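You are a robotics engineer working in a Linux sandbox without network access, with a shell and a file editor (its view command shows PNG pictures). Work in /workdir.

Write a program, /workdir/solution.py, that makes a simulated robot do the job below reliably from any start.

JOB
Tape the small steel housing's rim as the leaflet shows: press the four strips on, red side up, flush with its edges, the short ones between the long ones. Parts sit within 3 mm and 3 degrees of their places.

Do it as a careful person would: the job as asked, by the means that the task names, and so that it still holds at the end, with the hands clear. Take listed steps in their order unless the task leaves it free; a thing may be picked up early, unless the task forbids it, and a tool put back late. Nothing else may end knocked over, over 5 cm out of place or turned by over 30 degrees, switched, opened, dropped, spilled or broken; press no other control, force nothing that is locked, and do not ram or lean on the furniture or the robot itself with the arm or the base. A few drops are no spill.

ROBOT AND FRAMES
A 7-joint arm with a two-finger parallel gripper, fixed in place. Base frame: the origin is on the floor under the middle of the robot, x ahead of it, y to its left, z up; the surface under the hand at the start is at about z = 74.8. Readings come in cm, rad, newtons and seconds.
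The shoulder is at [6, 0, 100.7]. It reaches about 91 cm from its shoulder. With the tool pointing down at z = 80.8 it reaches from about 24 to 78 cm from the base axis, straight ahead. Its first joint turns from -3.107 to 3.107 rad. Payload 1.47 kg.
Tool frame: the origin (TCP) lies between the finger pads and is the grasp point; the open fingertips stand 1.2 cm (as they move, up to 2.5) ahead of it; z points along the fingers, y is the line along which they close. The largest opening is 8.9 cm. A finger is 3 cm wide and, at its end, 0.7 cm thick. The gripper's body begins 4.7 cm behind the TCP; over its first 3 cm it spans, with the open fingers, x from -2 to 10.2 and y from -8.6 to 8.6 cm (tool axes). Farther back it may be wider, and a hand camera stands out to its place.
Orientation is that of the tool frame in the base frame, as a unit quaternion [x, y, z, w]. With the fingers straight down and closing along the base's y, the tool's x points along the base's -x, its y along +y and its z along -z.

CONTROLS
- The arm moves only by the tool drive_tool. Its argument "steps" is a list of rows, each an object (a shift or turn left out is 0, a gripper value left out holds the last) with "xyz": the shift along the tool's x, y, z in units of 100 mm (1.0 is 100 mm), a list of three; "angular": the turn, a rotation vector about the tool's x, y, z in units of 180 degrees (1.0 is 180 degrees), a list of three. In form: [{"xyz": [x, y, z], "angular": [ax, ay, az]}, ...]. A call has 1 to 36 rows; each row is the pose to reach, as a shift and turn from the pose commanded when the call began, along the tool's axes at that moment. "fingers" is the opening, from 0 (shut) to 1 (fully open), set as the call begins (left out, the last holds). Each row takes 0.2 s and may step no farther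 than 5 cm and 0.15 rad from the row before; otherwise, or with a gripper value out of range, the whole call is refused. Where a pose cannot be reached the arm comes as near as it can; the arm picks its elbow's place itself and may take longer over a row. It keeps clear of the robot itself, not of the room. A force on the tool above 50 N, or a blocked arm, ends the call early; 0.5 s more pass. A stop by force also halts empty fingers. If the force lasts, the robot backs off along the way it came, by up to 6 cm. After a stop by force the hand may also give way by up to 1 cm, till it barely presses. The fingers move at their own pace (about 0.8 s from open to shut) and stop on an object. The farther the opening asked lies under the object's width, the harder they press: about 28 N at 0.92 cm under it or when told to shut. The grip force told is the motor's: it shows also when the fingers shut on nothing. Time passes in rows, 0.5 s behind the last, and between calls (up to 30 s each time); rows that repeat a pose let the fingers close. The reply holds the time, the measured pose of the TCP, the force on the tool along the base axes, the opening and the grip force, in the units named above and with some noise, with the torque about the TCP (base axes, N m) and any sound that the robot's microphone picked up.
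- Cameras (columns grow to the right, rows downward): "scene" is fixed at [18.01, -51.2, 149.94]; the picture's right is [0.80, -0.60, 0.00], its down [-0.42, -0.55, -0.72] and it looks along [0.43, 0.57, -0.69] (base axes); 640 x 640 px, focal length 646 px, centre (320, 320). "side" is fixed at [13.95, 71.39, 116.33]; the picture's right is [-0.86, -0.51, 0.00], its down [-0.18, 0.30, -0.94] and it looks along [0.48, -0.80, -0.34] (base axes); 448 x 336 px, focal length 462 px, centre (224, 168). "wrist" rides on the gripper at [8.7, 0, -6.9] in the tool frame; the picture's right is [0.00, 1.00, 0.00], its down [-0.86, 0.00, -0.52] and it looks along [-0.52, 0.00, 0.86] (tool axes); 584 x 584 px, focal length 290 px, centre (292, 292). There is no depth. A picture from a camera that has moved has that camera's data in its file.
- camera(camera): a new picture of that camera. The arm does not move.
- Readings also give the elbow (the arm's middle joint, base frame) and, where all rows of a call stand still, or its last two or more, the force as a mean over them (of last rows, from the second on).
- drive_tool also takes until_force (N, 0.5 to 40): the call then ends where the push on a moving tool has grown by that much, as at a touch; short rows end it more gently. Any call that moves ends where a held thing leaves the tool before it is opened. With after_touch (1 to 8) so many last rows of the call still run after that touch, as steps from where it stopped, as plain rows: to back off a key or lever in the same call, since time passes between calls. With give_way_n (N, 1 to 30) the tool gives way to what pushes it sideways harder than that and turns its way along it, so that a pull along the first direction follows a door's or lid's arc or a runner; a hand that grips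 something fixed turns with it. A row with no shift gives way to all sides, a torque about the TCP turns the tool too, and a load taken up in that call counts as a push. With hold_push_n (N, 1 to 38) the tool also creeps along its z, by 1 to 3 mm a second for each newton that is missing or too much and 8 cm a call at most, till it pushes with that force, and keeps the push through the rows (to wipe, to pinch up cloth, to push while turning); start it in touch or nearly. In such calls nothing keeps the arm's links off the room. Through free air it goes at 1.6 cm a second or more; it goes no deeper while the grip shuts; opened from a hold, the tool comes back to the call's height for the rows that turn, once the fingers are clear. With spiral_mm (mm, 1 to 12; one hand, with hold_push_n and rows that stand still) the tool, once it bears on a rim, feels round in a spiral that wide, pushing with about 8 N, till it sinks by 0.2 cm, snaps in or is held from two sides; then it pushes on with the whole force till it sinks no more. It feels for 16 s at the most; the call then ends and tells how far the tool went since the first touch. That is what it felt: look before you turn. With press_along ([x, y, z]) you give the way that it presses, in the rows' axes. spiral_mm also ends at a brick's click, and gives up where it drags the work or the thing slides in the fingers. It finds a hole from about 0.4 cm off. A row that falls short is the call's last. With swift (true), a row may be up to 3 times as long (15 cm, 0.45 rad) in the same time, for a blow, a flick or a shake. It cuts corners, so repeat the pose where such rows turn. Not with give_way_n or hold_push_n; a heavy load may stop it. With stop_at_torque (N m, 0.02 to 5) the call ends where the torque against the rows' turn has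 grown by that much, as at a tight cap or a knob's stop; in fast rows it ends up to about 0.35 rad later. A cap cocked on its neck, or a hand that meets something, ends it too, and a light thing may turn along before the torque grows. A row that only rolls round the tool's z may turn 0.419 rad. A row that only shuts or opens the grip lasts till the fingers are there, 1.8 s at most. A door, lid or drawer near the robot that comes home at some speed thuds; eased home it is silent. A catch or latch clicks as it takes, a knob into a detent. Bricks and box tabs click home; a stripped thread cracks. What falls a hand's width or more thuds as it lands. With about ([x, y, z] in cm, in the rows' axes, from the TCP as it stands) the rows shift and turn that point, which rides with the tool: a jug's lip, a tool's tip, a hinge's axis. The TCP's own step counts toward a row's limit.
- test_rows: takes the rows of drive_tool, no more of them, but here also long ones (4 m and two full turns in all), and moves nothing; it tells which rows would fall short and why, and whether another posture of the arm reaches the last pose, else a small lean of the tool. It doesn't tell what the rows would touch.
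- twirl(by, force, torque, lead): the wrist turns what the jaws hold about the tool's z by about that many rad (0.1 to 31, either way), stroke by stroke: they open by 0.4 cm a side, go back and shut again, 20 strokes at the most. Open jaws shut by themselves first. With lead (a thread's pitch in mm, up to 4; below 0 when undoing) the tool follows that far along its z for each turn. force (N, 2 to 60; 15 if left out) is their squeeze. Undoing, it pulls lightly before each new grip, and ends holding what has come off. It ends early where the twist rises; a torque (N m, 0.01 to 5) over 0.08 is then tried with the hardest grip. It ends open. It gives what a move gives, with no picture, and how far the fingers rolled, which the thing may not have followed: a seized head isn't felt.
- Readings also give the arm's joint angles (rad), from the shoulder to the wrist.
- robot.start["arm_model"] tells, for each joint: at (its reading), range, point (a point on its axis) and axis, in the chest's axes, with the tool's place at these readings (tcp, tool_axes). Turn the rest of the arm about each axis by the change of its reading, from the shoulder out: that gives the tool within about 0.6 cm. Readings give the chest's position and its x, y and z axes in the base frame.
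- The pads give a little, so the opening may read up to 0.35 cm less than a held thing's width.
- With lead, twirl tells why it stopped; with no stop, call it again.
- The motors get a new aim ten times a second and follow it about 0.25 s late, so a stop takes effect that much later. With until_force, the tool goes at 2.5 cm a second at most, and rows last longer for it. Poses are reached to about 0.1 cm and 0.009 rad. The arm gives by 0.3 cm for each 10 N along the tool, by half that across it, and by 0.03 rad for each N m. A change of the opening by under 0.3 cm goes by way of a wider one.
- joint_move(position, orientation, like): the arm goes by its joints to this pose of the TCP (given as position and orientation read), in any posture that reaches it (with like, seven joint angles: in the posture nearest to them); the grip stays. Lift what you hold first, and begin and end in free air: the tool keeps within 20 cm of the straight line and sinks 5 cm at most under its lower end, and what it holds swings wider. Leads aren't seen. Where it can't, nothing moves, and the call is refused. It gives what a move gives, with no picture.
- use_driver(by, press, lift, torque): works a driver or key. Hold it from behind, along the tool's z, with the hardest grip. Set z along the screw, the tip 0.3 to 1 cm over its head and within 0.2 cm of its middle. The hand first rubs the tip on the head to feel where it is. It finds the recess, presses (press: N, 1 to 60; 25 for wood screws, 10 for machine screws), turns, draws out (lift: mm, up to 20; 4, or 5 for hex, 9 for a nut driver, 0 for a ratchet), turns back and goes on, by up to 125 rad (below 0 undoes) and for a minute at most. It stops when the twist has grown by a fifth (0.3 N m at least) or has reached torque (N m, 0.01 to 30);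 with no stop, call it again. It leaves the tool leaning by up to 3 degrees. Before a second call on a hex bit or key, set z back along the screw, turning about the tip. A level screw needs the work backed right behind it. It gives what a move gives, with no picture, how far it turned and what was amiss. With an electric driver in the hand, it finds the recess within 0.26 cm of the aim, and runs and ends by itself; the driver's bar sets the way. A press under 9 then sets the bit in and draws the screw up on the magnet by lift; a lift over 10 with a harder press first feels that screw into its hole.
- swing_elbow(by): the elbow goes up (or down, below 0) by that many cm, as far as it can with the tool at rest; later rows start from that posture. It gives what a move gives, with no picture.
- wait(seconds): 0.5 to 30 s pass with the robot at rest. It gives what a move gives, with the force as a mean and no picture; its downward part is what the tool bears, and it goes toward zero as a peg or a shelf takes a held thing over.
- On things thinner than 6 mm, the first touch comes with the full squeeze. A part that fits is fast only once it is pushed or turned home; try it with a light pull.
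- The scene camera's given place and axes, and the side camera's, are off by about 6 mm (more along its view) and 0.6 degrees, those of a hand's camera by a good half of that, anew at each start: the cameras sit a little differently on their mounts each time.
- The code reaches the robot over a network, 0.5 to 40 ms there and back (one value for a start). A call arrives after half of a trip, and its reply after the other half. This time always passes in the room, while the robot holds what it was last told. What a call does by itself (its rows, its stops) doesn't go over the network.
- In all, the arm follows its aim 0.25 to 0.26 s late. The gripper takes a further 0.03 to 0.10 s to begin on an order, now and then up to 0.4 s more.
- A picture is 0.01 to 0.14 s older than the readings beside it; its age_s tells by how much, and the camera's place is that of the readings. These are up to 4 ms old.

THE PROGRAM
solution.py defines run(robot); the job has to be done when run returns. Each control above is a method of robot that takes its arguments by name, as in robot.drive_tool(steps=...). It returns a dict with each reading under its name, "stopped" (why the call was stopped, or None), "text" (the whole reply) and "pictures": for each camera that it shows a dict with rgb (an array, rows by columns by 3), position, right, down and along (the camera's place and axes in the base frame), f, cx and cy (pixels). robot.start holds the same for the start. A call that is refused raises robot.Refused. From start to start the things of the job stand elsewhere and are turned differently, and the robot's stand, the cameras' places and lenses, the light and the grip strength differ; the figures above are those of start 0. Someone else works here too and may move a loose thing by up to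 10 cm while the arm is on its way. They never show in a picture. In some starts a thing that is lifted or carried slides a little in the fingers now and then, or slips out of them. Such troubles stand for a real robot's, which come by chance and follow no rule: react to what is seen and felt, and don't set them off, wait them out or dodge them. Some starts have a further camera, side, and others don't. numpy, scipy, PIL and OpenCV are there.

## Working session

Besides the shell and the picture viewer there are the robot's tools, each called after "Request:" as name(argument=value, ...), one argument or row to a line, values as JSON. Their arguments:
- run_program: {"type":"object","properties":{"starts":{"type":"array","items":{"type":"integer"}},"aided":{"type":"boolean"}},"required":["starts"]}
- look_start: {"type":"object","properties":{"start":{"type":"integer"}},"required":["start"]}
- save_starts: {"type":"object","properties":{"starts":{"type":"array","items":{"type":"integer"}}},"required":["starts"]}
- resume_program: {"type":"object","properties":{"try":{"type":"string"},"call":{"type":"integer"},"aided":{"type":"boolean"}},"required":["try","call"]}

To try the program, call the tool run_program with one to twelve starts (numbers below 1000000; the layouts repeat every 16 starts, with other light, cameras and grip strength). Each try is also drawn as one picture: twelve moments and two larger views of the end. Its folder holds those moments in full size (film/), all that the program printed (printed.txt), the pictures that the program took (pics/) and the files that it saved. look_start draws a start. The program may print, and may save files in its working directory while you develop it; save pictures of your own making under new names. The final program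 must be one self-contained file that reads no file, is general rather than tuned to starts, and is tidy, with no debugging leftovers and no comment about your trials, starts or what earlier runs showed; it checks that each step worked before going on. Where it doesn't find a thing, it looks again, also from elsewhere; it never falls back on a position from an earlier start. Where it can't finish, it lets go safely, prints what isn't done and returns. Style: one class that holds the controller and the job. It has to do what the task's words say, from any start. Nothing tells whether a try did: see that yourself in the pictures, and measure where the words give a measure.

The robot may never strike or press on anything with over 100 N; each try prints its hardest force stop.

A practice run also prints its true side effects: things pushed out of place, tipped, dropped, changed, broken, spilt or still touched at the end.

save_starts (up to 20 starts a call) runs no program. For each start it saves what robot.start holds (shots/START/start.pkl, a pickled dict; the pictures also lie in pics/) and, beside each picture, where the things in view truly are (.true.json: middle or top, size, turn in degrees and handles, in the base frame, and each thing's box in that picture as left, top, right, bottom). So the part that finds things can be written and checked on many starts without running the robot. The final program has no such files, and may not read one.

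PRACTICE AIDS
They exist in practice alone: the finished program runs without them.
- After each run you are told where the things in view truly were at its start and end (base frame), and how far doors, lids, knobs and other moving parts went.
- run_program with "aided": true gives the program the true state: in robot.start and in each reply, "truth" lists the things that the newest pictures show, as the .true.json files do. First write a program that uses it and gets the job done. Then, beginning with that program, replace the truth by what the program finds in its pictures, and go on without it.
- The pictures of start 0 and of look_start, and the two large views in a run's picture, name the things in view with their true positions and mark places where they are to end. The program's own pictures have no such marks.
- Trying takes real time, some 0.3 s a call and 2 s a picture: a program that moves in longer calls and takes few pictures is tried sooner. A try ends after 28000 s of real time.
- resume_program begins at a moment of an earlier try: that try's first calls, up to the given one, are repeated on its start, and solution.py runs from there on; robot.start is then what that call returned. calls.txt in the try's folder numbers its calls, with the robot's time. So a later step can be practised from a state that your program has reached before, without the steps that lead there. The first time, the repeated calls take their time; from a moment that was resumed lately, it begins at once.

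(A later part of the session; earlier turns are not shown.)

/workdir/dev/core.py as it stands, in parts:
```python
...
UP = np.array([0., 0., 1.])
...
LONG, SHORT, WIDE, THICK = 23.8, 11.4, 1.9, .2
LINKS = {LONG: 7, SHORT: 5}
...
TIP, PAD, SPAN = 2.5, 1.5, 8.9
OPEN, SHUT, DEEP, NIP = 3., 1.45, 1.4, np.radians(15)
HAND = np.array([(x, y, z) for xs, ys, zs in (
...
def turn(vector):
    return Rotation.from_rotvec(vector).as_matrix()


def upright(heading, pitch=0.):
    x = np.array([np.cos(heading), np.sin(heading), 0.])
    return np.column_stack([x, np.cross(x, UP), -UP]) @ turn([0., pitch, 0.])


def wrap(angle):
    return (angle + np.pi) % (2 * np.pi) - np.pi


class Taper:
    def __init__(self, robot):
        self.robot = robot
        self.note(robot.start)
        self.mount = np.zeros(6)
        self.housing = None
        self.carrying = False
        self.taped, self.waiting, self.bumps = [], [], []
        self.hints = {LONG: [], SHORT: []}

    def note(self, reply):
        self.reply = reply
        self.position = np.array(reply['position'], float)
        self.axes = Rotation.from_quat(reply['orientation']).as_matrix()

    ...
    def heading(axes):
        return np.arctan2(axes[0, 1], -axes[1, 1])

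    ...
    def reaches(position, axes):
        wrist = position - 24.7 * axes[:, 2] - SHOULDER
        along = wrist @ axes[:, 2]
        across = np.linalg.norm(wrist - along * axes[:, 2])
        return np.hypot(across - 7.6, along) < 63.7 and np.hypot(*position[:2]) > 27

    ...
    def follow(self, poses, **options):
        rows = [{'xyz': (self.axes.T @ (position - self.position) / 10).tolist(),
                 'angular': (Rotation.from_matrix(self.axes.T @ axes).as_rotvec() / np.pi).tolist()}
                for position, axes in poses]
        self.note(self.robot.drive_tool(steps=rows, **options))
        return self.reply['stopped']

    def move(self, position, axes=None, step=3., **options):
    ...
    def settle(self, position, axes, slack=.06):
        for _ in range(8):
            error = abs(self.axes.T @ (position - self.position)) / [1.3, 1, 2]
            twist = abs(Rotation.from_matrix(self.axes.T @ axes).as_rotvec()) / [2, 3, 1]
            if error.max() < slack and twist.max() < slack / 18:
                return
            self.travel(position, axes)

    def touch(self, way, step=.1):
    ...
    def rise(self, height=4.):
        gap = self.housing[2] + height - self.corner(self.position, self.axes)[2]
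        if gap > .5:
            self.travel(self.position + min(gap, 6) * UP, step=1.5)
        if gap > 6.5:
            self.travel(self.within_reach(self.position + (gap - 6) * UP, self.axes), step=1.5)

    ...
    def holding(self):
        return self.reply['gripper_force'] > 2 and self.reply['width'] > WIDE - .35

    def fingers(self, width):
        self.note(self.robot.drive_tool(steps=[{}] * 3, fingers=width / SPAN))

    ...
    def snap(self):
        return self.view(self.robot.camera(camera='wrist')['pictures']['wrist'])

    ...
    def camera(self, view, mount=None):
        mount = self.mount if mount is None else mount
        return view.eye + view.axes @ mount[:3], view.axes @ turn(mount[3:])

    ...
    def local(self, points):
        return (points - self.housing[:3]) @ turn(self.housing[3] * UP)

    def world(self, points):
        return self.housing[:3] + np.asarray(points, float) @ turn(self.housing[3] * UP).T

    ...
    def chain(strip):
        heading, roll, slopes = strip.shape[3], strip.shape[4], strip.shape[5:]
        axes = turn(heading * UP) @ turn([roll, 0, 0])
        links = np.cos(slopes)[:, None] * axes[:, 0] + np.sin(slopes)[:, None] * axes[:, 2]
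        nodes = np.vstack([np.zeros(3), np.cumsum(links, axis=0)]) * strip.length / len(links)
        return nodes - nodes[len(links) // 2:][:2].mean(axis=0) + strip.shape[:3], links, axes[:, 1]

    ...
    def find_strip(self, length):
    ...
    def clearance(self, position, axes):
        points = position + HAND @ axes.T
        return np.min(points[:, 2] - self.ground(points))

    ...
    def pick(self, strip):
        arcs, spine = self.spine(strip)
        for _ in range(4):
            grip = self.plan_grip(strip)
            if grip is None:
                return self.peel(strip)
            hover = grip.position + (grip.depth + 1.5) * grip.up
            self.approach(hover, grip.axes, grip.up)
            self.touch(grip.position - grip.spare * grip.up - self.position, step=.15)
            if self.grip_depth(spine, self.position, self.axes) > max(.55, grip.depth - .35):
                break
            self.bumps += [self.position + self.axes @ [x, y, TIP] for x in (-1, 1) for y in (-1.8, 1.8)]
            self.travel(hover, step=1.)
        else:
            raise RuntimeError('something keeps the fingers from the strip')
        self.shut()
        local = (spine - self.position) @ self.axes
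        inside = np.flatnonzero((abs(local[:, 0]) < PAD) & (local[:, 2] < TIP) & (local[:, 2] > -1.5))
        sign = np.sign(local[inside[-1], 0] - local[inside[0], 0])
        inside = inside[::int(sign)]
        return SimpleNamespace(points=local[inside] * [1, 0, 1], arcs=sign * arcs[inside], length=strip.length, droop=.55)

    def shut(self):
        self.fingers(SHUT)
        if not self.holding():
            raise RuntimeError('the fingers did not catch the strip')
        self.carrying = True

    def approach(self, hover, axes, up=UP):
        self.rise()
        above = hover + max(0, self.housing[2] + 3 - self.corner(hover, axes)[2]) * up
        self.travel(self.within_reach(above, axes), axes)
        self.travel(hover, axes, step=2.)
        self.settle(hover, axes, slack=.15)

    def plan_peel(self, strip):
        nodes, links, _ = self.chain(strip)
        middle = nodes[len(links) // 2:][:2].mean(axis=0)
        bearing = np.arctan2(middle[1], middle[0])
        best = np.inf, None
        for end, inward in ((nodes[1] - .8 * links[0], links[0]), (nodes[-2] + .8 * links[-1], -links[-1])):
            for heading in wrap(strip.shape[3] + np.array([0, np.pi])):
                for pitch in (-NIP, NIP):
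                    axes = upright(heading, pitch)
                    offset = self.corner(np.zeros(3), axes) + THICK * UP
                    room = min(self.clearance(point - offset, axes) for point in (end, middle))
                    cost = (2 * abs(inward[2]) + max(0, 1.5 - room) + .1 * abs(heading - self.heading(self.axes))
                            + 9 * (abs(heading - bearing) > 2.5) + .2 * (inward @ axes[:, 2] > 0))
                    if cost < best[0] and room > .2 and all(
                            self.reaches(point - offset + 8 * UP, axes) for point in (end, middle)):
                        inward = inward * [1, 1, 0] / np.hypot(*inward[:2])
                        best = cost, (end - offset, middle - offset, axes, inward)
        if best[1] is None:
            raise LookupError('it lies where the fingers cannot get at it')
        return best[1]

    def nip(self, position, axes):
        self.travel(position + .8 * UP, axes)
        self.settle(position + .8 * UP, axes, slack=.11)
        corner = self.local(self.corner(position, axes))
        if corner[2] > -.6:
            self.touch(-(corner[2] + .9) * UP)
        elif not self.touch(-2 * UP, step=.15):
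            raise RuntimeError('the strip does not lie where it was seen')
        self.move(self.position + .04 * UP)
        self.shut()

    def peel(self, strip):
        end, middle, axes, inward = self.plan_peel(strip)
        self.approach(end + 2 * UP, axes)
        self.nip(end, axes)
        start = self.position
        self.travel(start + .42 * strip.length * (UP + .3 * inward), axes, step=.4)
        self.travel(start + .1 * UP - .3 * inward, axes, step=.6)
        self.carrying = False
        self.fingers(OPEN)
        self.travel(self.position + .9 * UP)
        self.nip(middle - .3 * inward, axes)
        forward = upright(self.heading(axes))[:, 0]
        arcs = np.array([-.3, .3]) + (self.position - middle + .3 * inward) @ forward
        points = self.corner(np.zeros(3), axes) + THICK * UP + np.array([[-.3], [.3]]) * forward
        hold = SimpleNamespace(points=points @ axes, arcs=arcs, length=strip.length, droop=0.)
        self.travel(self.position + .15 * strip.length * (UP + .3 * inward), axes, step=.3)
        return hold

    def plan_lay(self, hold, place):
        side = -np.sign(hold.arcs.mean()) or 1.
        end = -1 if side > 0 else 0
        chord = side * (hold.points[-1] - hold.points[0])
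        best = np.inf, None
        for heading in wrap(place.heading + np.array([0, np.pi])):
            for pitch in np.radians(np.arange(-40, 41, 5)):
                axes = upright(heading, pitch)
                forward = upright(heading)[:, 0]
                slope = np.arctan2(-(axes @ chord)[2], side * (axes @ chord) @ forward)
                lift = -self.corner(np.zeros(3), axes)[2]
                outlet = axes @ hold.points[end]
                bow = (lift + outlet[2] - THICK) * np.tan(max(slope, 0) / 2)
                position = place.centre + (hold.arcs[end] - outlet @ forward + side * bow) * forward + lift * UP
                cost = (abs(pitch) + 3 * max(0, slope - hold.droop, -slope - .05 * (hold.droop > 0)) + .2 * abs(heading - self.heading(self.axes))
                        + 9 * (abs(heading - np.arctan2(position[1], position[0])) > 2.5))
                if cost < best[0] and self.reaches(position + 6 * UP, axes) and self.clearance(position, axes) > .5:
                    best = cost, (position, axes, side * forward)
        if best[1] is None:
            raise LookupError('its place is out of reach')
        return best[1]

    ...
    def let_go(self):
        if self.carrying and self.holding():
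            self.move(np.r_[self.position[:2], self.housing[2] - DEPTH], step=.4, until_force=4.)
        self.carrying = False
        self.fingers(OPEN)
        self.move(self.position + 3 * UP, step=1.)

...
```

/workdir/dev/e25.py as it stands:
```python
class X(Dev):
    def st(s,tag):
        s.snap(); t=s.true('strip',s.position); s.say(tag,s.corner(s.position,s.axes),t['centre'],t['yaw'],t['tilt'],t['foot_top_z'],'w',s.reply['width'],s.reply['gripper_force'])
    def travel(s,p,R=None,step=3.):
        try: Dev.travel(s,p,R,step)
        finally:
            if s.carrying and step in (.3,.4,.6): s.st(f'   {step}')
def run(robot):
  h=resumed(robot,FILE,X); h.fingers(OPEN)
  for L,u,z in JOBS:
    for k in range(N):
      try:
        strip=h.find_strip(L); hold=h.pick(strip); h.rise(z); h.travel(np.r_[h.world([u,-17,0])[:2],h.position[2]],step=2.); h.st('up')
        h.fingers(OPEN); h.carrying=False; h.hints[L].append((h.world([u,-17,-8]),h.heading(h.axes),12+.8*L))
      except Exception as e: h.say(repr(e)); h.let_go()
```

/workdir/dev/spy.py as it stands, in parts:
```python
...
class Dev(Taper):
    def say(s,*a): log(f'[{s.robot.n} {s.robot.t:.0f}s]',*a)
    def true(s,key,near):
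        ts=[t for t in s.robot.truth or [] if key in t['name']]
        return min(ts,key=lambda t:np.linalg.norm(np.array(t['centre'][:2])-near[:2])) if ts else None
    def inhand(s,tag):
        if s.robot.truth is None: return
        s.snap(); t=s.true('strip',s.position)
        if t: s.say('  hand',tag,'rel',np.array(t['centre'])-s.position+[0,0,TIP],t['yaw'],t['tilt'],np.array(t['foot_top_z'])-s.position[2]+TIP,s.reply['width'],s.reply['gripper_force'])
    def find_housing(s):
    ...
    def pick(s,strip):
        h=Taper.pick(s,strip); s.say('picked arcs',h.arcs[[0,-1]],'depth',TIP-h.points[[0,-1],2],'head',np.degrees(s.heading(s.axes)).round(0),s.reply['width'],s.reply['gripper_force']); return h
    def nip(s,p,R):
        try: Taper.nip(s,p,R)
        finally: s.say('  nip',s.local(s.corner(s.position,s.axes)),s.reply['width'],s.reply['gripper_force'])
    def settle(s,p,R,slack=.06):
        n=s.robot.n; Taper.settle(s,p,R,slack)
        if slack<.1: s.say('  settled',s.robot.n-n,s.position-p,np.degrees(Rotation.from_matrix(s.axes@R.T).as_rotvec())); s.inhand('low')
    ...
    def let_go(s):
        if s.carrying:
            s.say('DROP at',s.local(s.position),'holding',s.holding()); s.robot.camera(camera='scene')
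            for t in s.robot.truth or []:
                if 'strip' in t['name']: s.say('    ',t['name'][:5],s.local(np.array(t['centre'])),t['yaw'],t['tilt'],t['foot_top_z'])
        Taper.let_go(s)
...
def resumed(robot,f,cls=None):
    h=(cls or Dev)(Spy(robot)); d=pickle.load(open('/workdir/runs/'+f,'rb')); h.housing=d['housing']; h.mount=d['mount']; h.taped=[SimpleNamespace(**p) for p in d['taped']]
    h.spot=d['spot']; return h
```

```bash
cd /workdir; cat runs/040_start3/log.txt | cut -c1-1250 | sed 's/np.float64//g'
```

```text
[7 75s] find at [-16. -17.  -8.] [(23.8, 1.0, 1.0)]
[7 75s] strip [-15.93 -17.23  -7.95] [90. -0.  0.  1.  1.  0. -1.  0.  0.]
[12 83s] touch [44.94 -3.09 74.  ] [0.2, 1.0, 0.9]
[13 85s] shut [-0.04  0.    0.03] [-0.08 -0.08  0.01] [0.61, -0.19, 1.14] [-0.4, 0.6, 1.3] 1.9 20.0
[67 142s]    0.2:2,1,-2 0.4:-1,2,-2 0.6:2,1,-3 0.8:1,1,-1 1.0:-1,0,-0 1.2:0,0,0 1.4:-0,-0,-0 1.6:1,0,0 1.8:-0,-0,0 2.0:-1,0,0 2.2:-0,0,-1 2.4:0,-0,0 2.6:-1,0,1 2.8:0,1,0 3.0:-1,-0,1 3.2:1,-0,0 3.4:-1,1,-1 3.6:-1,-1,-0 3.8:0,-0,0 4.0:-0,0,1 4.2:-0,-0,2 4.4:0,-1,-1 4.6:-0,0,0 4.8:1,1,-0 5.0:1,0,0 5.2:0,0,0 5.4:0,-0,0 5.6:0,-0,-1 5.8:0,-1,1 6.0:1,-0,0 6.2:-0,0,1 6.4:0,-0,1 6.6:0,-0,-1 6.8:0,-0,-0 7.0:0,-1,-1 7.2:-1,0,-1 7.4:0,-0,-1 7.6:-1,-0,-1 7.8:1,0,0 8.0:0,1,-0 8.2:-0,-1,1 8.4:-0,1,0 8.6:-1,-0,-0 8.8:-1,0,0 9.0:0,-0,-0 9.2:-1,0,2 9.4:1,-0,1 9.6:-1,1,1 9.8:-0,0,0 10.0:-0,-0,-0 10.2:0,1,-1 10.4:-0,0,0 10.6:-1,-0,-1 10.8:1,1,0
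[68 142s] top [44.97  0.29 84.8 ] [45.0, 7.2, 79.6] -91.0 52 [74.0, 85.1] w 1.9 20.2
[76 149s] find at [-15.93 -17.23  -8.01] [(23.8, 1.0, 1.0)]
[76 149s] strip [-14.61 -17.28  -8.  ] [90.  0. -1.  1.  0. -0.  3. -3.  0.]
[81 158s] touch [45.01 14.18 74.  ] [0.1, 0.3, 0.6]
[82 160s] shut [-0.03  0.01  0.03] [ 0.01 -0.21  0.38] [0.6, -0.31, 0.36] [-0.5, -0.5, 0.2] 1.89 22.1
[136 217s]    0.2:1,0,-1 0.4:-1,0,0 0.6:0,0,0 0.8:0,-0,0 1.0:0,0,1 1.2:1,-0,2 1.4:0,-0,1 1.6:-0,0,-1 1.8:1,-0,-1 2.0:1,-1,1 2.2:0,0,1 2.4:1,-1,-0 2.6:1,1,1 2.8:-1,1,1 3.0:0,1,1 3.2:-1,-0,1 3.4:-0,0,1 3.6:1,1,1 3.8:-0,0,1 4.0:-0,-0,-0 4.2:0,-1,-0 4.4:-0,0,-0 4.6:-1,-0,-2 4.8:0,1,-0 5.0:-1,0,0 5.2:0,0,1 5.4:-0,1,2 5.6:-1,1,2 5.8:-0,-0,2 6.0:0,1,2 6.2:0,-0,2 6.4:-0,-0,1 6.6:0,0,1 6.8:0,0,-1 7.0:1,-1,-2 7.2:-1,0,1 7.4:-0,-1,0 7.6:-0,-0,0 7.8:-0,-1,0 8.0:-1,0,1 8.2:1,-0,1 8.4:1,-0,-0 8.6:0,0,-1 8.8:2,-1,-0 9.0:0,0,-1 9.2:0,-0,-0 9.4:-0,0,-0 9.6:1,-1,1 9.8:1,-0,1 10.0:-0,0,1 10.2:0,0,0 10.4:0,0,0 10.6:0,-1,-1 10.8:-0,0,1
[137 217s] top [45.01 10.73 84.84] [44.9, 3.8, 79.5] -91.0 53 [74.0, 85.0] w 1.89 17.0
```

```bash
cd /workdir; python - <<'EOF'
s=open('dev/core.py').read()
old=s[s.index("    def nip(self"):s.index("    def plan_lay(")]
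new='''    def nip(self, position, axes):
        self.travel(position + .8 * UP, axes)
        self.settle(position + .8 * UP, axes, slack=.11)
        corner = self.local(self.corner(position, axes))
        if corner[2] > -.6:
            self.touch(-(corner[2] + .9) * UP)
        elif not self.touch(-2 * UP, step=.15):
            raise RuntimeError('the strip does not lie where it was seen')
        self.shut(TIGHT, give_way_n=1.)

    def draw(self, inward, length):
        start, axes, link = self.position, self.axes, length / LINKS[length]
        for height in np.arange(.5, .27 * length + .25, .5):
            heights = np.linspace(height - .5, height, 10)[1:]
            runs = np.minimum(heights, .56 * link) ** 2 / (3.2 * link) + .35 * np.maximum(heights - .56 * link, 0)
            self.follow([(start + up * UP + run * inward, axes) for up, run in zip(heights, runs)], until_force=6.)
            for _ in range(6):
                if np.linalg.norm(self.reply['force']) < 4:
                    break
                self.note(self.robot.wait(seconds=2.))
            if not self.holding():
                raise RuntimeError('the strip slipped out of the fingers')

    def peel(self, strip):
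        end, middle, axes, inward = self.plan_peel(strip)
        self.approach(end + 2 * UP, axes)
        self.nip(end, axes)
        start = self.position
        self.draw(inward, strip.length)
        way = self.position - start
        self.follow([(start + share ** 2 * way * [1, 1, 0] + (.05 + share * way[2]) * UP, axes)
                     for share in np.linspace(.9, 0, 10)])
        self.carrying = False
        self.fingers(OPEN)
        self.travel(self.position + .9 * UP)
        self.nip(middle, axes)
        forward = upright(self.heading(axes))[:, 0]
        arcs = np.array([-.3, .3]) + (self.position - middle) @ forward
        points = self.corner(np.zeros(3), axes) + THICK * UP + np.array([[-.3], [.3]]) * forward
        self.draw(inward, strip.length)
        return SimpleNamespace(points=points @ axes, arcs=arcs, length=strip.length, droop=0.)

'''
s=s.replace(old,new)
s=s.replace('''    def shut(self):
        self.fingers(SHUT)
''','''    def shut(self, width, **options):
        self.note(self.robot.drive_tool(steps=[{}] * 4, fingers=width / SPAN, **options))
''').replace("        self.shut()\n","        self.shut(SHUT)\n")
s=s.replace("OPEN, SHUT, DEEP, NIP = 3., 1.45, 1.4,","OPEN, SHUT, TIGHT, DEEP, NIP = 3., 1.45, 1.2, 1.4,")
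open('dev/core.py','w').write(s)
s=open('dev/e25.py').read()
s=s.replace('''    def travel(s,p,R=None,step=3.):
        try: Dev.travel(s,p,R,step)
        finally:
            if s.carrying and step in (.3,.4,.6): s.st(f'   {step}')
''','''    def draw(s,*a):
        n=s.robot.n
        try: Dev.draw(s,*a)
        finally: s.st(f'   drawn in {s.robot.n-n}')
''')
open('dev/e25.py','w').write(s)
s=open('dev/spy.py').read()
s=s.replace("if 'strip' in t['name']: s.say(","if 'strip' in t['name'] and np.linalg.norm(np.array(t['centre'])[:2]-s.position[:2])<16: s.say(")
open('dev/spy.py','w').write(s)
EOF
cat dev/core.py dev/spy.py dev/e25.py > solution.py; cat >> solution.py <<'EOF'
FILE='025_start3/f_025.pkl'; JOBS=[(LONG,-18,9.7),(SHORT,14,4)]; N=4
EOF
```

```text
(no output)
```

Request:
resume_program(
  try="025_start3",
  call=19,
  aided=true,
)

```text
start 3: the program ran to its end; ended at 442 s after 265 calls; force stops 0; side effects: none; picture: runs/041_start3/film.png
truly, at the start (base frame, cm): long foam tape strip middle [63.9, 20.1, 77.7], turned -90.0 degrees; long foam tape strip middle [69.9, 18.5, 77.7], turned -90.0 degrees; short foam tape strip middle [63.8, -32.5, 78.1], turned -91.0 degrees; short foam tape strip middle [69.8, -32.9, 78.1], turned -89.0 degrees; small steel housing middle [62.3, -9.7, 78.7], turned -90.0 degrees
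truly, at the end (base frame, cm): long foam tape strip middle [51.9, 24.1, 74.1], turned -59.0 degrees; long foam tape strip middle [45.2, 14.2, 74.1], turned -88.0 degrees; short foam tape strip middle [44.9, -24.1, 74.1], turned -97.0 degrees; short foam tape strip middle [69.8, -32.9, 78.1], turned -89.0 degrees; small steel housing middle [62.3, -9.7, 78.7], turned -90.0 degrees
```

```bash
cd /workdir; cat runs/041_start3/log.txt | cut -c1-130 | grep -v "find at"
```

```text
[7 43s] strip [-29.92   1.63  -7.02] [ 90.   0. -31. -38. -18.   7.  33.  34.  27.]
[13 57s] picked arcs [0.6 3.9] depth [0.42 1.74] head 89.0 1.86 14.2
[17 64s] up [45.16  6.63 91.8 ] [45.1, 8.3, 88.7] -90.0 7 [83.1, 94.3] w 1.86 13.7
[30 77s] strip [-28.12   7.64  -7.11] [ 91.   0. -26. -34. -33.  -7.  18.  39.  30.]
[35 90s] picked arcs [-4.1 -0.8] depth [1.75 0.33] head 90.0 1.88 14.4
[39 97s] up [45.17  6.9  91.7 ] [45.1, 8.4, 88.6] -90.0 7 [83.0, 94.2] w 1.88 14.2
[52 108s] strip [-23.78 -17.17  -8.04] [92.  0.  2. -0. -1.  1.  1. -1.  1.]
[59 121s]   nip [-33.07 -17.35  -8.14] 1.88 17.6
[73 151s]    drawn in 13 [44.93 21.28 80.53] [51.9, 24.1, 74.1] -59.0 180 [74.0, 74.2] w 1.88 17.3
[74 151s]   hand over rel [ 6.98  2.02 -6.73] -59.0 180 [-6.83 -6.63] 1.88 17.3
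[82 163s]   nip [-23.82 -17.04  -8.12] 1.86 15.9
[89 169s]    drawn in 6 [45.05 14.1  74.21] [45.2, 14.2, 74.1] -88.0 0 [74.0, 74.2] w 1.15 0.0
[89 169s] RuntimeError('the strip slipped out of the fingers')
[89 169s] DROP at [-24.64 -17.15  -5.17] holding False
[90 169s]      long  [-33.83 -10.27  -8.08] -59.0 180 [74.0, 74.2]
[90 169s]      long  [-23.94 -16.99  -8.08] -88.0 0 [74.0, 74.2]
[100 180s] strip [-23.91 -17.12  -8.04] [92.  0.  1. -0.  0.  0.  0.  1. -0.]
[107 192s]   nip [-33.14 -17.39  -8.15] 1.86 16.2
   !! 126 238.0 stopped in row 9: the held thing left the tool; the commanded pose is  [44.48, 23.24, 81.45]
[127 238s]    drawn in 19 [44.56 22.43 78.65] [51.9, 24.1, 74.1] -59.0 180 [74.0, 74.2] w 1.24 0.1
[127 238s] RuntimeError('the strip slipped out of the fingers')
[127 238s] DROP at [-32.98 -17.7   -0.73] holding False
[128 238s]      long  [-33.83 -10.27  -8.08] -59.0 180 [74.0, 74.2]
[128 238s]      long  [-23.94 -16.99  -8.08] -88.0 1 [74.0, 74.3]
[137 251s] strip [22.77  1.45 -4.14] [89.  1. -3. -1.  1.  0.  2.]
[141 263s] picked arcs [-1.7  1.2] depth [1.41 1.46] head 89.0 1.89 11.5
[145 269s] up [ 45.36 -22.12  86.01] [45.3, -23.3, 87.5] -92.0 0 [87.3, 87.7] w 1.89 11.3
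[152 275s] strip [ 13.58 -17.02  -8.01] [89.  0.  2.  0. -1.  1. -1.]
[159 287s]   nip [  9.18 -17.    -8.11] 1.89 17.8
[166 301s]    drawn in 6 [ 45.18 -19.88  77.14] [45.2, -24.1, 75.7] -90.0 22 [74.0, 77.4] w 1.89 17.1
[167 301s]   hand over rel [-0.01 -5.02 -1.74] -90.0 22 [-3.44 -0.04] 1.89 17.1
[174 311s]   nip [ 13.71 -16.95  -8.14] 1.9 19.7
[181 325s]    drawn in 6 [ 45.19 -24.24  77.05] [45.2, -24.1, 76.7] -90.0 1 [76.1, 77.3] w 1.9 19.7
[181 325s] picked arcs [-0.42  0.18] depth [0.27 0.12] head 89.0 1.9 19.7
[185 329s] up [ 45.23 -24.55  86.32] [45.2, -24.4, 85.9] -90.0 2 [85.3, 86.6] w 1.9 19.9
[192 335s] strip [ 14.74 -17.13  -8.02] [89.  0.  2. -1.  0.  0.  0.]
[198 345s]   nip [ 10.56 -17.    -8.13] 1.85 17.6
[205 359s]    drawn in 6 [ 45.12 -21.1   76.95] [45.1, -25.0, 75.6] -91.0 21 [74.0, 77.2] w 1.85 17.2
[206 359s]   hand over rel [-0.05 -4.68 -1.66] -91.0 21 [-3.26 -0.06] 1.85 17.2
[213 370s]   nip [ 14.68 -17.12  -8.14] 1.89 16.8
[220 376s]    drawn in 6 [ 45.18 -24.42  74.05] [45.2, -24.5, 74.1] -90.0 0 [74.0, 74.2] w 1.89 17.4
[220 376s] picked arcs [-0.25  0.35] depth [0.27 0.12] head 89.0 1.89 17.4
   !! 221 377.6 stopped in row 4: the held thing left the tool; the commanded pose is  [45.5, -23.84, 79.33]
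[221 378s] RuntimeError('the strip slipped out of the fingers')
[221 378s] DROP at [ 14.1  -16.77  -2.85] holding False
[222 378s]      short [ 14.76 -17.07  -8.08] -90.0 0 [74.0, 74.2]
[232 388s] strip [ 14.78 -17.16  -8.1 ] [90.  0. -1.  1. -0.  0.  1.]
[238 398s]   nip [ 10.45 -17.06  -8.16] 1.87 18.2
[245 412s]    drawn in 6 [ 45.16 -21.02  77.01] [45.2, -25.1, 75.6] -90.0 22 [74.0, 77.3] w 1.87 17.6
[246 412s]   hand over rel [ 0.03 -4.86 -1.72] -90.0 22 [-3.32 -0.02] 1.87 17.6
[253 423s]   nip [ 14.76 -17.14  -8.12] 1.87 18.2
[260 437s]    drawn in 6 [ 45.23 -25.38  77.1 ] [45.2, -25.3, 76.7] -90.0 0 [76.1, 77.2] w 1.87 18.3
[260 437s] picked arcs [-0.28  0.32] depth [0.27 0.12] head 89.0 1.87 18.3
[264 441s] up [ 45.33 -24.45  86.09] [45.3, -24.4, 85.7] -90.0 0 [85.1, 86.2] w 1.87 18.5
```

```bash
cd /workdir; cat > dev/e28.py <<'EOF'
class X(Dev):
    def st(s,tag):
        s.snap(); t=s.true('strip',s.position); s.say(tag,s.corner(s.position,s.axes),t['centre'],t['yaw'],t['tilt'],t['foot_top_z'],'w',s.reply['width'],s.reply['gripper_force'],s.reply['force'])
    def draw(s,*a):
        n=s.robot.n
        try: Dev.draw(s,*a)
        finally: s.st(f'   drawn in {s.robot.n-n}')
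    def peel(self, strip):
        end, middle, axes, inward = self.plan_peel(strip)
        self.approach(end + 2 * UP, axes)
        self.nip(end, axes)
        start = self.position
        self.draw(inward, strip.length)
        way = self.position - start
        slack=self.slack
        self.follow([(start + share ** 2 * way * [1, 1, 0] + (1-share)*slack*inward + (.03 + share * way[2]) * UP, axes)
                     for share in np.linspace(.9, 0, 10)])
        self.say('   back',self.position-start,self.reply['force'])
        self.carrying = False
        here=self.position; goal=start+middle-end+slack/2*inward; goal[2]=start[2]+.03
        self.follow([(here+.1*UP,axes)]*2+[(here+k*(goal-here)+.2*UP,axes) for k in (.3,.6,.9,1)]+[(goal,axes)]*2,fingers=OPEN/SPAN)
        self.st('   there')
        self.follow([(self.position+k*.02*UP,axes) for k in range(4)],fingers=TIGHT/SPAN)
        self.say('   shut',self.position-goal,self.reply['force'],self.reply['width'])
        self.carrying=True
        self.draw(inward, strip.length)
        return SimpleNamespace(points=np.zeros((2,3)), arcs=np.zeros(2), length=strip.length, droop=0.)
def run(robot):
  h=resumed(robot,FILE,X); h.fingers(OPEN)
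  for L,u,z in JOBS:
    for h.slack in SLACKS:
      try:
        h.hints[L].append((h.world([u,-17,-8]),h.heading(h.axes),12+.8*L))
        strip=h.find_strip(L); hold=h.pick(strip)
        if h.local(strip.shape[:3])[1]>-10: h.rise(z); h.travel(np.r_[h.world([u,-17,0])[:2],h.position[2]],step=2.); h.travel(h.position-9*UP)
        h.fingers(OPEN); h.carrying=False
      except Exception as e: h.say(repr(e)); h.let_go()
EOF
cat dev/core.py dev/spy.py dev/e28.py > solution.py; cat >> solution.py <<'EOF'
FILE='025_start3/f_025.pkl'; JOBS=[(LONG,-16,9.7),(SHORT,14,4)]; SLACKS=(0,0,.4,.4)
EOF
```

```text
(no output)
```

Request:
resume_program(
  try="037_start3",
  call=42,
  aided=true,
)

```text
start 3: the program ran to its end; ended at 557 s after 309 calls; force stops 0; side effects: none; picture: runs/042_start3/film.png
truly, at the start (base frame, cm): long foam tape strip middle [63.9, 20.1, 77.7], turned -90.0 degrees; long foam tape strip middle [69.9, 18.5, 77.7], turned -90.0 degrees; short foam tape strip middle [63.8, -32.5, 78.1], turned -91.0 degrees; short foam tape strip middle [69.8, -32.9, 78.1], turned -89.0 degrees; small steel housing middle [62.3, -9.7, 78.7], turned -90.0 degrees
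truly, at the end (base frame, cm): long foam tape strip middle [45.0, 8.2, 74.1], turned -90.0 degrees; long foam tape strip middle [69.9, 18.5, 77.7], turned -90.0 degrees; short foam tape strip middle [44.9, -24.5, 74.1], turned -90.0 degrees; short foam tape strip middle [69.8, -32.9, 78.1], turned -89.0 degrees; small steel housing middle [62.3, -9.7, 78.7], turned -90.0 degrees
```

```bash
cd /workdir; cat runs/042_start3/log.txt | cut -c1-150 | grep -v "find at\|picked\|hand over"
```

```text
[7 75s] strip [-15.91 -17.23  -7.97] [90.  0.  1.  0.  1. -0. -1.  0.  1.]
[13 85s]   nip [ -6.62 -17.25  -8.16] 1.87 17.8
[27 115s]    drawn in 13 [44.97 -1.15 80.48] [45.1, 7.1, 77.4] -91.0 27 [74.0, 80.9] w 1.87 17.7 [-0.6, -0.2, -0.2]
[29 118s]    back [0.01 0.01 0.09] [-0.4, 0.8, -0.3]
[31 120s]    there [44.86  6.07 74.08] [45.1, 6.2, 74.2] -90.0 2 [74.0, 74.3] w 3.0 0.1 [-0.9, -1.0, 1.7]
[32 122s]    shut [ 0.02 -0.11  0.07] [-0.6, 0.6, 1.1] 1.86
[46 152s]    drawn in 13 [44.99  7.99 80.72] [45.0, 8.1, 77.4] -91.0 0 [74.0, 80.8] w 1.86 16.6 [-0.1, 0.0, -0.5]
[54 160s] strip [-18.02 -17.31  -8.04] [89.  0.  0. -0.  0.  0.  0.  1.  0.]
[61 173s]   nip [-27.32 -17.12  -8.15] 1.87 16.8
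[75 203s]    drawn in 13 [45.04 15.65 80.43] [45.0, 7.3, 77.3] -90.0 28 [74.0, 80.7] w 1.87 16.9 [0.8, -0.2, 1.0]
[77 206s]    back [0.   0.01 0.16] [1.0, 2.7, 1.0]
[79 208s]    there [44.97  8.22 74.02] [45.0, 8.2, 74.1] -91.0 0 [74.0, 74.2] w 2.97 0.1 [0.5, 0.1, 0.0]
[80 210s]    shut [ 0.06 -0.04 -0.02] [2.4, -0.5, -0.4] 1.87
[86 215s]    drawn in 5 [44.92  8.25 74.23] [45.0, 8.2, 74.1] -91.0 0 [74.0, 74.2] w 1.3 0.8 [-0.3, 0.3, 0.4]
[86 215s] RuntimeError('the strip slipped out of the fingers')
[86 215s] DROP at [-18.79 -17.27  -5.15] holding False
[87 215s]      long  [-17.94 -17.21  -8.08] -91.0 0 [74.0, 74.2]
[103 231s] strip [-17.99 -17.29  -7.98] [90.  0.  1. -1.  0.  0.  0.  0. -0.]
[110 243s]   nip [-27.38 -17.14  -8.16] 1.89 16.5
   !! 135 303.6 stopped in row 7: the held thing left the tool; the commanded pose is  [44.74, 17.74, 81.28]
[136 304s]    drawn in 25 [44.71 16.95 78.47] [45.0, 8.2, 74.1] -91.0 0 [74.0, 74.2] w 1.21 0.0 [-0.1, -0.8, -0.1]
[136 304s] RuntimeError('the strip slipped out of the fingers')
[136 304s] DROP at [-27.48 -17.45  -0.9 ] holding False
[137 304s]      long  [-17.94 -17.21  -8.08] -91.0 0 [74.0, 74.2]
[152 318s] strip [-17.99 -17.29  -8.04] [90.  0.  1. -0.  0.  1. -0.  0.  1.]
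[158 329s]   nip [-27.26 -17.13  -8.13] 1.85 16.5
[172 359s]    drawn in 13 [45.03 15.62 80.52] [45.0, 7.3, 77.5] -90.0 27 [74.0, 80.9] w 1.85 16.7 [0.0, 0.2, 0.3]
[174 362s]    back [-0.02 -0.03  0.07] [-0.3, 6.0, 2.2]
[176 364s]    there [45.    7.56 74.08] [45.0, 8.2, 74.1] -90.0 0 [74.0, 74.2] w 3.0 0.1 [-0.4, -0.1, 0.8]
[177 366s]    shut [ 0.01 -0.45  0.01] [2.9, -2.0, -2.7] 1.86
[184 372s]    drawn in 6 [45.05  7.58 74.22] [45.0, 8.2, 74.1] -90.0 0 [74.0, 74.2] w 1.26 0.3 [1.1, 0.4, 1.7]
[184 372s] RuntimeError('the strip slipped out of the fingers')
[184 372s] DROP at [-18.12 -17.15  -5.16] holding False
[185 372s]      long  [-17.94 -17.21  -8.08] -90.0 0 [74.0, 74.2]
[201 394s] strip [22.82  1.45 -4.17] [89.  1. -1. -0.  0.  1.  1.]
[218 421s] strip [ 13.94 -17.12  -7.94] [89. -1.  1. -0.  3. -3.  0.]
[224 432s]   nip [  9.71 -17.15  -8.15] 1.88 18.3
[231 446s]    drawn in 6 [ 45.18 -20.38  76.99] [45.1, -24.3, 75.6] -91.0 22 [74.0, 77.2] w 1.88 18.1 [0.4, 0.0, -0.2]
[233 448s]    back [-0.04  0.08  0.07] [-0.5, -0.5, 0.5]
[235 450s]    there [ 44.99 -23.58  74.04] [45.0, -23.6, 74.2] -91.0 1 [74.0, 74.3] w 3.0 0.0 [-0.8, 0.3, 0.1]
[236 452s]    shut [-0.06  0.07 -0.02] [-0.9, 0.2, -1.1] 1.87
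[243 466s]    drawn in 6 [ 45.06 -24.43  77.  ] [45.0, -24.5, 76.7] -91.0 1 [76.1, 77.3] w 1.87 20.1 [0.6, 0.5, -0.7]
[252 474s] strip [ 14.76 -17.43  -8.08] [90.  0. -0.  1. -0.  0.  1.]
[258 485s]   nip [ 18.98 -17.41  -8.14] 1.92 17.3
[265 499s]    drawn in 6 [ 44.99 -27.85  76.98] [45.0, -23.8, 75.6] -91.0 22 [74.0, 77.3] w 1.92 16.9 [0.2, 0.2, 1.1]
[267 501s]    back [-0.08  0.31  0.04] [-0.6, -0.5, 1.2]
[269 504s]    there [ 44.85 -24.24  74.07] [44.8, -24.1, 74.1] -90.0 0 [74.0, 74.2] w 2.98 0.1 [0.4, 0.7, -0.3]
[270 505s]    shut [-0.1   0.07  0.  ] [-2.7, -1.9, 1.2] 1.89
[277 511s]    drawn in 6 [ 44.79 -24.24  74.08] [44.8, -24.1, 74.1] -90.0 0 [74.0, 74.2] w 1.83 15.9 [-0.8, -0.1, 1.0]
[286 521s] strip [ 14.4  -17.57  -8.03] [90.  0.  2. -0.  0.  0.  0.]
[292 532s]   nip [ 10.02 -17.46  -8.11] 1.87 16.6
[299 546s]    drawn in 6 [ 44.82 -20.55  77.03] [44.8, -24.7, 75.6] -90.0 22 [74.0, 77.3] w 1.87 16.5 [-0.8, -0.4, -0.4]
[301 548s]    back [ 0.09 -0.37  0.08] [1.6, 1.3, 0.5]
[303 550s]    there [ 44.66 -24.27  74.15] [44.9, -24.5, 74.1] -90.0 0 [74.0, 74.2] w 3.01 0.0 [1.2, 0.5, 0.2]
[304 552s]    shut [-0.12 -0.04  0.12] [0.6, 0.3, 0.2] 1.2
[306 554s]    drawn in 1 [ 44.65 -24.23  74.74] [44.9, -24.5, 74.1] -90.0 0 [74.0, 74.2] w 1.2 0.1 [-0.5, -0.6, 0.2]
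[306 554s] RuntimeError('the strip slipped out of the fingers')
[306 554s] DROP at [ 13.69 -17.62  -4.64] holding False
[307 554s]      short [ 14.76 -17.37  -8.08] -90.0 0 [74.0, 74.2]
```

```bash
cd /workdir; cat > dev/e29.py <<'EOF'
class X(Dev):
    def st(s,tag):
        s.snap(); t=s.true('strip',s.position); s.say(tag,s.corner(s.position,s.axes),t['centre'],t['yaw'],t['tilt'],t['foot_top_z'],'w',s.reply['width'],s.reply['gripper_force'],s.reply['force'])
    def draw(s,*a):
        n=s.robot.n
        try: Dev.draw(s,*a)
        finally: s.st(f'   drawn in {s.robot.n-n}')
    def peel(self, strip):
        end, middle, axes, inward = self.plan_peel(strip)
        self.approach(end + 2 * UP, axes)
        self.nip(end, axes)
        start = self.position; R0=self.axes; l=strip.length/LINKS[strip.length]
        J=self.corner(start,R0)+.8*inward; arm=start-J; across=np.cross(inward,UP)
        def pose(x,h,t): R=turn(t*across); return J+x*inward+h*UP+R@arm,R@R0
        self.draw(inward, strip.length)
        way = self.position - start; x,h=way@inward,way[2]
        sl,tilt=self.slack
        keys=np.array([(x,h,0),(x,h*.85,tilt),(sl+.3*(x-sl),h*.35,tilt*.9),(sl,0.0,0)])
        rows=[pose(*(a+(b-a)*k/n)) for a,b,n in zip(keys,keys[1:],(6,3,6)) for k in range(1,n+1)]
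        self.follow(rows+rows[-1:]); self.st('   landed')
        self.carrying = False
        self.follow([(self.position,self.axes)],fingers=OPEN/SPAN); self.st('   open')
        self.move(self.position+4*UP); self.st('   up'); self.robot.camera(camera='scene')
        for w in (1,2,4,8): self.note(self.robot.wait(seconds=w)); self.st(f'   +{w}')
        return SimpleNamespace(points=np.zeros((2,3)), arcs=np.zeros(2), length=strip.length, droop=0.)
def run(robot):
  h=resumed(robot,FILE,X); h.fingers(OPEN)
  for L,u,z in JOBS:
    for h.slack in SLACKS:
      try:
        h.hints[L].append((h.world([u,-17,-8]),h.heading(h.axes),12+.8*L))
        strip=h.find_strip(L); hold=h.pick(strip)
        if h.carrying: h.draw(np.zeros(3),L); h.rise(z); h.st('risen'); h.travel(np.r_[h.world([u,-17,0])[:2],h.position[2]],step=2.); h.travel(h.position-9*UP)
        h.fingers(OPEN); h.carrying=False
      except Exception as e: h.say(repr(e)); h.let_go()
EOF
cat dev/core.py dev/spy.py dev/e29.py > solution.py; cat >> solution.py <<'EOF'
FILE='025_start3/f_025.pkl'; JOBS=[(LONG,-16,9.7)]; SLACKS=[(1.2,.7),(.6,.7),(.6,.7)]
EOF
```

```text
(no output)
```

Request:
resume_program(
  try="037_start3",
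  call=42,
  aided=true,
)

```text
start 3: the program ran to its end; ended at 288 s after 135 calls; force stops 0; side effects: none; picture: runs/043_start3/film.png
truly, at the start (base frame, cm): long foam tape strip middle [63.9, 20.1, 77.7], turned -90.0 degrees; long foam tape strip middle [69.9, 18.5, 77.7], turned -90.0 degrees; short foam tape strip middle [63.8, -32.5, 78.1], turned -91.0 degrees; short foam tape strip middle [69.8, -32.9, 78.1], turned -89.0 degrees; small steel housing middle [62.3, -9.7, 78.7], turned -90.0 degrees
truly, at the end (base frame, cm): long foam tape strip middle [45.1, 5.5, 75.0], turned -89.0 degrees; long foam tape strip middle [69.9, 18.5, 77.7], turned -90.0 degrees; short foam tape strip middle [63.8, -32.5, 78.1], turned -91.0 degrees; short foam tape strip middle [69.8, -32.9, 78.1], turned -89.0 degrees; small steel housing middle [62.3, -9.7, 78.7], turned -90.0 degrees; taping leaflet middle [87.4, 0.0, 87.3], turned -86.0 degrees
```

```bash
cd /workdir; cat runs/043_start3/log.txt | cut -c1-150 | grep -v "find at\|hand over"
```

```text
[7 75s] strip [-15.92 -17.2   -7.82] [90. -0.  3.  0.  1.  0. -1.  0.  0.]
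[13 86s]   nip [-25.28 -17.13  -8.14] 1.9 17.2
[27 116s]    drawn in 13 [45.06 13.63 80.51] [45.1, 5.2, 77.4] -90.0 28 [74.0, 80.9] w 1.9 17.5 [0.5, 0.3, -0.1]
[30 120s]    landed [45.14 14.2  74.09] [45.1, 5.5, 75.1] -90.0 36 [74.0, 76.3] w 1.86 16.6 [-0.1, 0.5, 0.3]
[32 121s]    open [45.14 14.2  74.01] [45.1, 6.1, 74.1] -90.0 0 [74.0, 74.2] w 2.94 0.2 [0.2, 0.0, 1.0]
[34 122s]    up [45.08 14.34 78.02] [45.1, 6.1, 74.1] -90.0 0 [74.0, 74.2] w 2.94 0.1 [1.1, 0.3, 0.0]
[37 123s]    +1 [45.07 14.34 78.01] [45.1, 6.1, 74.1] -90.0 0 [74.0, 74.2] w 2.94 0.1 [0.1, 0.5, 0.6]
[39 126s]    +2 [45.07 14.34 78.01] [45.1, 6.1, 74.1] -90.0 0 [74.0, 74.2] w 2.94 0.1 [-1.2, 0.6, 0.8]
[41 130s]    +4 [45.07 14.34 78.01] [45.1, 6.1, 74.1] -90.0 0 [74.0, 74.2] w 2.94 0.1 [-0.4, 0.4, 0.3]
[43 139s]    +8 [45.07 14.34 78.01] [45.1, 6.1, 74.1] -90.0 0 [74.0, 74.2] w 2.94 0.2 [-0.8, 0.3, -0.1]
[43 139s] picked arcs [0. 0.] depth [2.5 2.5] head 90.0 2.94 0.2
[52 148s] strip [-15.89 -17.23  -8.  ] [90.  0.  1. -0.  0.  0.  0.  0.  0.]
[59 160s]   nip [-25.31 -17.31  -8.14] 1.88 18.4
[73 190s]    drawn in 13 [44.9  13.6  80.63] [45.1, 5.1, 77.5] -89.0 28 [74.0, 81.1] w 1.88 18.6 [-0.6, 0.3, 0.1]
[76 194s]    landed [44.9  15.02 74.09] [45.1, 5.8, 74.7] -89.0 0 [74.0, 75.5] w 1.83 17.2 [0.8, 1.8, 2.3]
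[78 194s]    open [44.9  15.03 74.  ] [45.1, 5.8, 74.7] -89.0 0 [74.0, 75.5] w 2.95 0.0 [0.7, -1.0, 1.2]
[80 196s]    up [44.94 15.03 77.97] [45.1, 5.8, 74.7] -89.0 0 [74.0, 75.5] w 2.95 0.1 [1.5, 0.8, -0.2]
[83 197s]    +1 [44.95 15.03 77.96] [45.1, 5.8, 74.7] -89.0 0 [74.0, 75.5] w 2.95 0.1 [-0.4, 0.2, -0.2]
[85 200s]    +2 [44.95 15.03 77.96] [45.1, 5.8, 74.7] -89.0 0 [74.0, 75.5] w 2.95 0.1 [0.5, 0.2, -0.6]
[87 204s]    +4 [44.95 15.03 77.96] [45.1, 5.8, 74.7] -89.0 0 [74.0, 75.5] w 2.95 0.1 [-0.8, -0.3, -0.2]
[89 213s]    +8 [44.95 15.03 77.96] [45.1, 5.8, 74.7] -89.0 0 [74.0, 75.5] w 2.95 0.0 [-0.4, 0.0, 0.6]
[89 213s] picked arcs [0. 0.] depth [2.5 2.5] head 91.0 2.95 0.0
[98 222s] strip [-15.83 -17.24  -8.13] [ 91.  -0.  -1.   0.  -1.   1.  22. -22.   0.]
[104 233s]   nip [-24.6  -17.31  -8.13] 1.89 17.8
[118 263s]    drawn in 13 [44.89 12.88 80.6 ] [45.1, 4.8, 77.4] -89.0 35 [74.0, 80.8] w 1.89 17.8 [1.9, 0.1, -0.6]
[121 267s]    landed [44.9  14.29 74.06] [45.1, 5.4, 75.0] -89.0 30 [74.0, 76.0] w 1.89 16.7 [-2.6, -1.2, 5.2]
[123 268s]    open [44.89 14.31 74.07] [45.1, 5.5, 75.0] -89.0 30 [74.0, 76.0] w 2.99 0.2 [-0.2, 0.3, 0.0]
[125 269s]    up [44.99 14.25 77.95] [45.1, 5.5, 75.0] -89.0 30 [74.0, 76.0] w 2.99 0.0 [1.2, 0.8, 0.3]
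[128 271s]    +1 [45.   14.25 77.94] [45.1, 5.5, 75.0] -89.0 30 [74.0, 76.0] w 2.99 0.0 [0.0, 0.0, -0.1]
[130 273s]    +2 [45.   14.26 77.94] [45.1, 5.5, 75.0] -89.0 30 [74.0, 76.0] w 2.99 0.1 [-0.1, 0.6, 0.7]
[132 278s]    +4 [45.   14.25 77.94] [45.1, 5.5, 75.0] -89.0 30 [74.0, 76.0] w 2.99 0.1 [0.0, 0.1, -0.2]
[134 286s]    +8 [44.99 14.25 77.94] [45.1, 5.5, 75.0] -89.0 30 [74.0, 76.0] w 2.99 0.1 [0.4, 0.5, -0.8]
[134 286s] picked arcs [0. 0.] depth [2.5 2.5] head 91.0 2.99 0.1
```

```bash
cd /workdir; python - <<'EOF'
s=open('dev/core.py').read()
old=s[s.index("    def plan_peel(self"):s.index("    def plan_lay(")]
new='''    def plan_nip(self, strip):
        nodes, links, _ = self.chain(strip)
        best = np.inf, None
        for joint, inward in ((nodes[1], links[0]), (nodes[-2], -links[-1])):
            for heading in wrap(strip.shape[3] + np.array([0, np.pi])):
                forward = upright(heading)[:, 0] * np.sign(upright(heading)[:, 0] @ inward)
                axes = turn(-NIP * np.cross(forward, UP)) @ upright(heading)
                position = joint - .8 * inward - THICK * UP - self.corner(np.zeros(3), axes)
                poses = [self.bent((position, axes), joint, forward, *step) for step in self.ruck_steps(strip.length)]
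                room = min(self.clearance(*pose) for pose in poses)
                cost = (2 * abs(inward[2]) + max(0, 1.5 - room) + .1 * abs(heading - self.heading(self.axes))
                        + 9 * (abs(heading - np.arctan2(joint[1], joint[0])) > 2.5) + self.tries(joint))
                if cost < best[0] and room > .2 and all(self.reaches(*pose) for pose in poses):
                    best = cost, (position, axes, forward)
        if best[1] is None:
            raise LookupError('it lies where the fingers cannot get at it')
        return best[1]

    def tries(self, point):
        return sum(np.linalg.norm(point - other) < 3 for other in self.nipped)

    @staticmethod
    def ruck_steps(length):
        free = (LINKS[length] + 1) // 2 * length / LINKS[length]
        height = .57 * free
        run = free - np.sqrt((free - .37) ** 2 - height ** 2)
        return np.array([(run, height, 0), (run + .1, .9 * height, .65), (.7 * SLACK + .3 * run, .45 * height, .6),
                         (SLACK, .25, 0)])

    @staticmethod
    def bent(pose, joint, forward, run, height, tilt):
        swing = turn(tilt * np.cross(forward, UP))
        return joint + run * forward + height * UP + swing @ (pose[0] - joint), swing @ pose[1]

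    def draw(self, positions):
        axes = self.axes
        for first in range(0, len(positions), 9):
            self.follow([(position, axes) for position in positions[first:first + 9]], until_force=6.)
            for _ in range(6):
                if np.linalg.norm(self.reply['force']) < 4:
                    break
                self.note(self.robot.wait(seconds=2.))
            if not self.holding():
                raise RuntimeError('the strip slipped out of the fingers')

    def ruck(self, strip):
        position, axes, forward = self.plan_nip(strip)
        self.approach(position + 1.2 * UP, axes)
        self.settle(position + 1.2 * UP, axes, slack=.11)
        corner = self.local(self.corner(position, axes))
        if not self.touch(-(corner[2] + 1.3 if corner[2] > -.6 else 2.4) * UP, step=.15) and corner[2] < -.6:
            raise RuntimeError('the strip does not lie where it was seen')
        self.shut(TIGHT, give_way_n=1.)
        start, joint = (self.position, self.axes), self.corner(self.position, self.axes) + .8 * forward
        self.nipped.append(joint)
        steps = self.ruck_steps(strip.length)
        run, height, _ = steps[0]
        shares = np.linspace(0, 1, int(height / .06))[1:]
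        self.draw([self.position + share * height * UP + run * np.sin(np.pi / 2 * share) * share * forward
                   for share in shares])
        self.follow([self.bent(start, joint, forward, *(before + (after - before) * share))
                     for before, after, count in zip(steps, steps[1:], (6, 3, 6)) for share in np.arange(1, count + 1) / count])
        self.touch(-.6 * UP)
        self.carrying = False
        self.fingers(OPEN)
        self.travel(self.position + 3 * UP)

'''
s=s.replace(old,new)
s=s.replace("return self.peel(strip)","return self.ruck(strip)")
s=s.replace("DEEP, NIP = 3., 1.45, 1.2, 1.4,","DEEP, SLACK, NIP = 3., 1.45, 1.2, 1.4, 1.1,")
s=s.replace("self.taped, self.waiting, self.bumps = [], [], []","self.taped, self.waiting, self.bumps, self.nipped = [], [], [], []")
open('dev/core.py','w').write(s)
s=open('dev/spy.py').read()
s=s.replace("h=Taper.pick(s,strip); s.say(","h=Taper.pick(s,strip)\n        if h is None: return\n        s.say(")
a=s.index("    def nip(s,p,R):"); b=s.index("    def settle(s,p")
s=s[:a]+s[b:]
open('dev/spy.py','w').write(s)
EOF
cat > dev/e30.py <<'EOF'
class X(Dev):
    def st(s,tag):
        s.snap(); t=s.true('strip',s.position); s.say(tag,s.corner(s.position,s.axes),t['centre'],t['yaw'],t['tilt'],t['foot_top_z'],'w',s.reply['width'],s.reply['gripper_force'],s.reply['force'])
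    def draw(s,*a):
        n=s.robot.n
        try: Dev.draw(s,*a)
        finally: s.st(f'   drawn in {s.robot.n-n}')
    def touch(s,way,step=.1):
        r=Dev.touch(s,way,step)
        if s.carrying: s.st('   landed')
        return r
    def inhand(s,tag): pass
def run(robot):
  h=resumed(robot,FILE,X); h.fingers(OPEN)
  for L,u,z,N in JOBS:
    for k in range(N):
      try:
        h.hints[L].append((h.world([u,-17,-8]),h.heading(h.axes),12+.8*L))
        strip=h.find_strip(L); hold=h.pick(strip)
        if h.carrying:
            h.draw([h.position+k*UP for k in np.arange(.12,.4*L,.12)]); h.rise(z); h.travel(np.r_[h.world([u,-17,0])[:2],h.position[2]],upright(np.pi/2),step=2.); h.travel(np.r_[h.position[:2],74+TIP+.3],step=1.)
        h.fingers(OPEN); h.carrying=False
      except Exception as e: h.say(repr(e)); h.let_go()
EOF
cat dev/core.py dev/spy.py dev/e30.py > solution.py; cat >> solution.py <<'EOF'
FILE='025_start3/f_025.pkl'; JOBS=[(LONG,-16,9.7,6),(SHORT,14,4,7)]
EOF
```

```text
(no output)
```

Request:
resume_program(
  try="037_start3",
  call=42,
  aided=true,
)

```text
start 3: the program ran to its end; ended at 748 s after 408 calls; force stops 0; side effects: none; picture: runs/044_start3/film.png
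truly, at the start (base frame, cm): long foam tape strip middle [63.9, 20.1, 77.7], turned -90.0 degrees; long foam tape strip middle [69.9, 18.5, 77.7], turned -90.0 degrees; short foam tape strip middle [63.8, -32.5, 78.1], turned -91.0 degrees; short foam tape strip middle [69.8, -32.9, 78.1], turned -89.0 degrees; small steel housing middle [62.3, -9.7, 78.7], turned -90.0 degrees
truly, at the end (base frame, cm): long foam tape strip middle [45.4, 5.6, 75.1], turned -91.0 degrees; long foam tape strip middle [69.9, 18.5, 77.7], turned -90.0 degrees; short foam tape strip middle [44.8, -23.7, 74.1], turned -90.0 degrees; short foam tape strip middle [69.8, -32.9, 78.1], turned -89.0 degrees; small steel housing middle [62.3, -9.7, 78.7], turned -90.0 degrees
```

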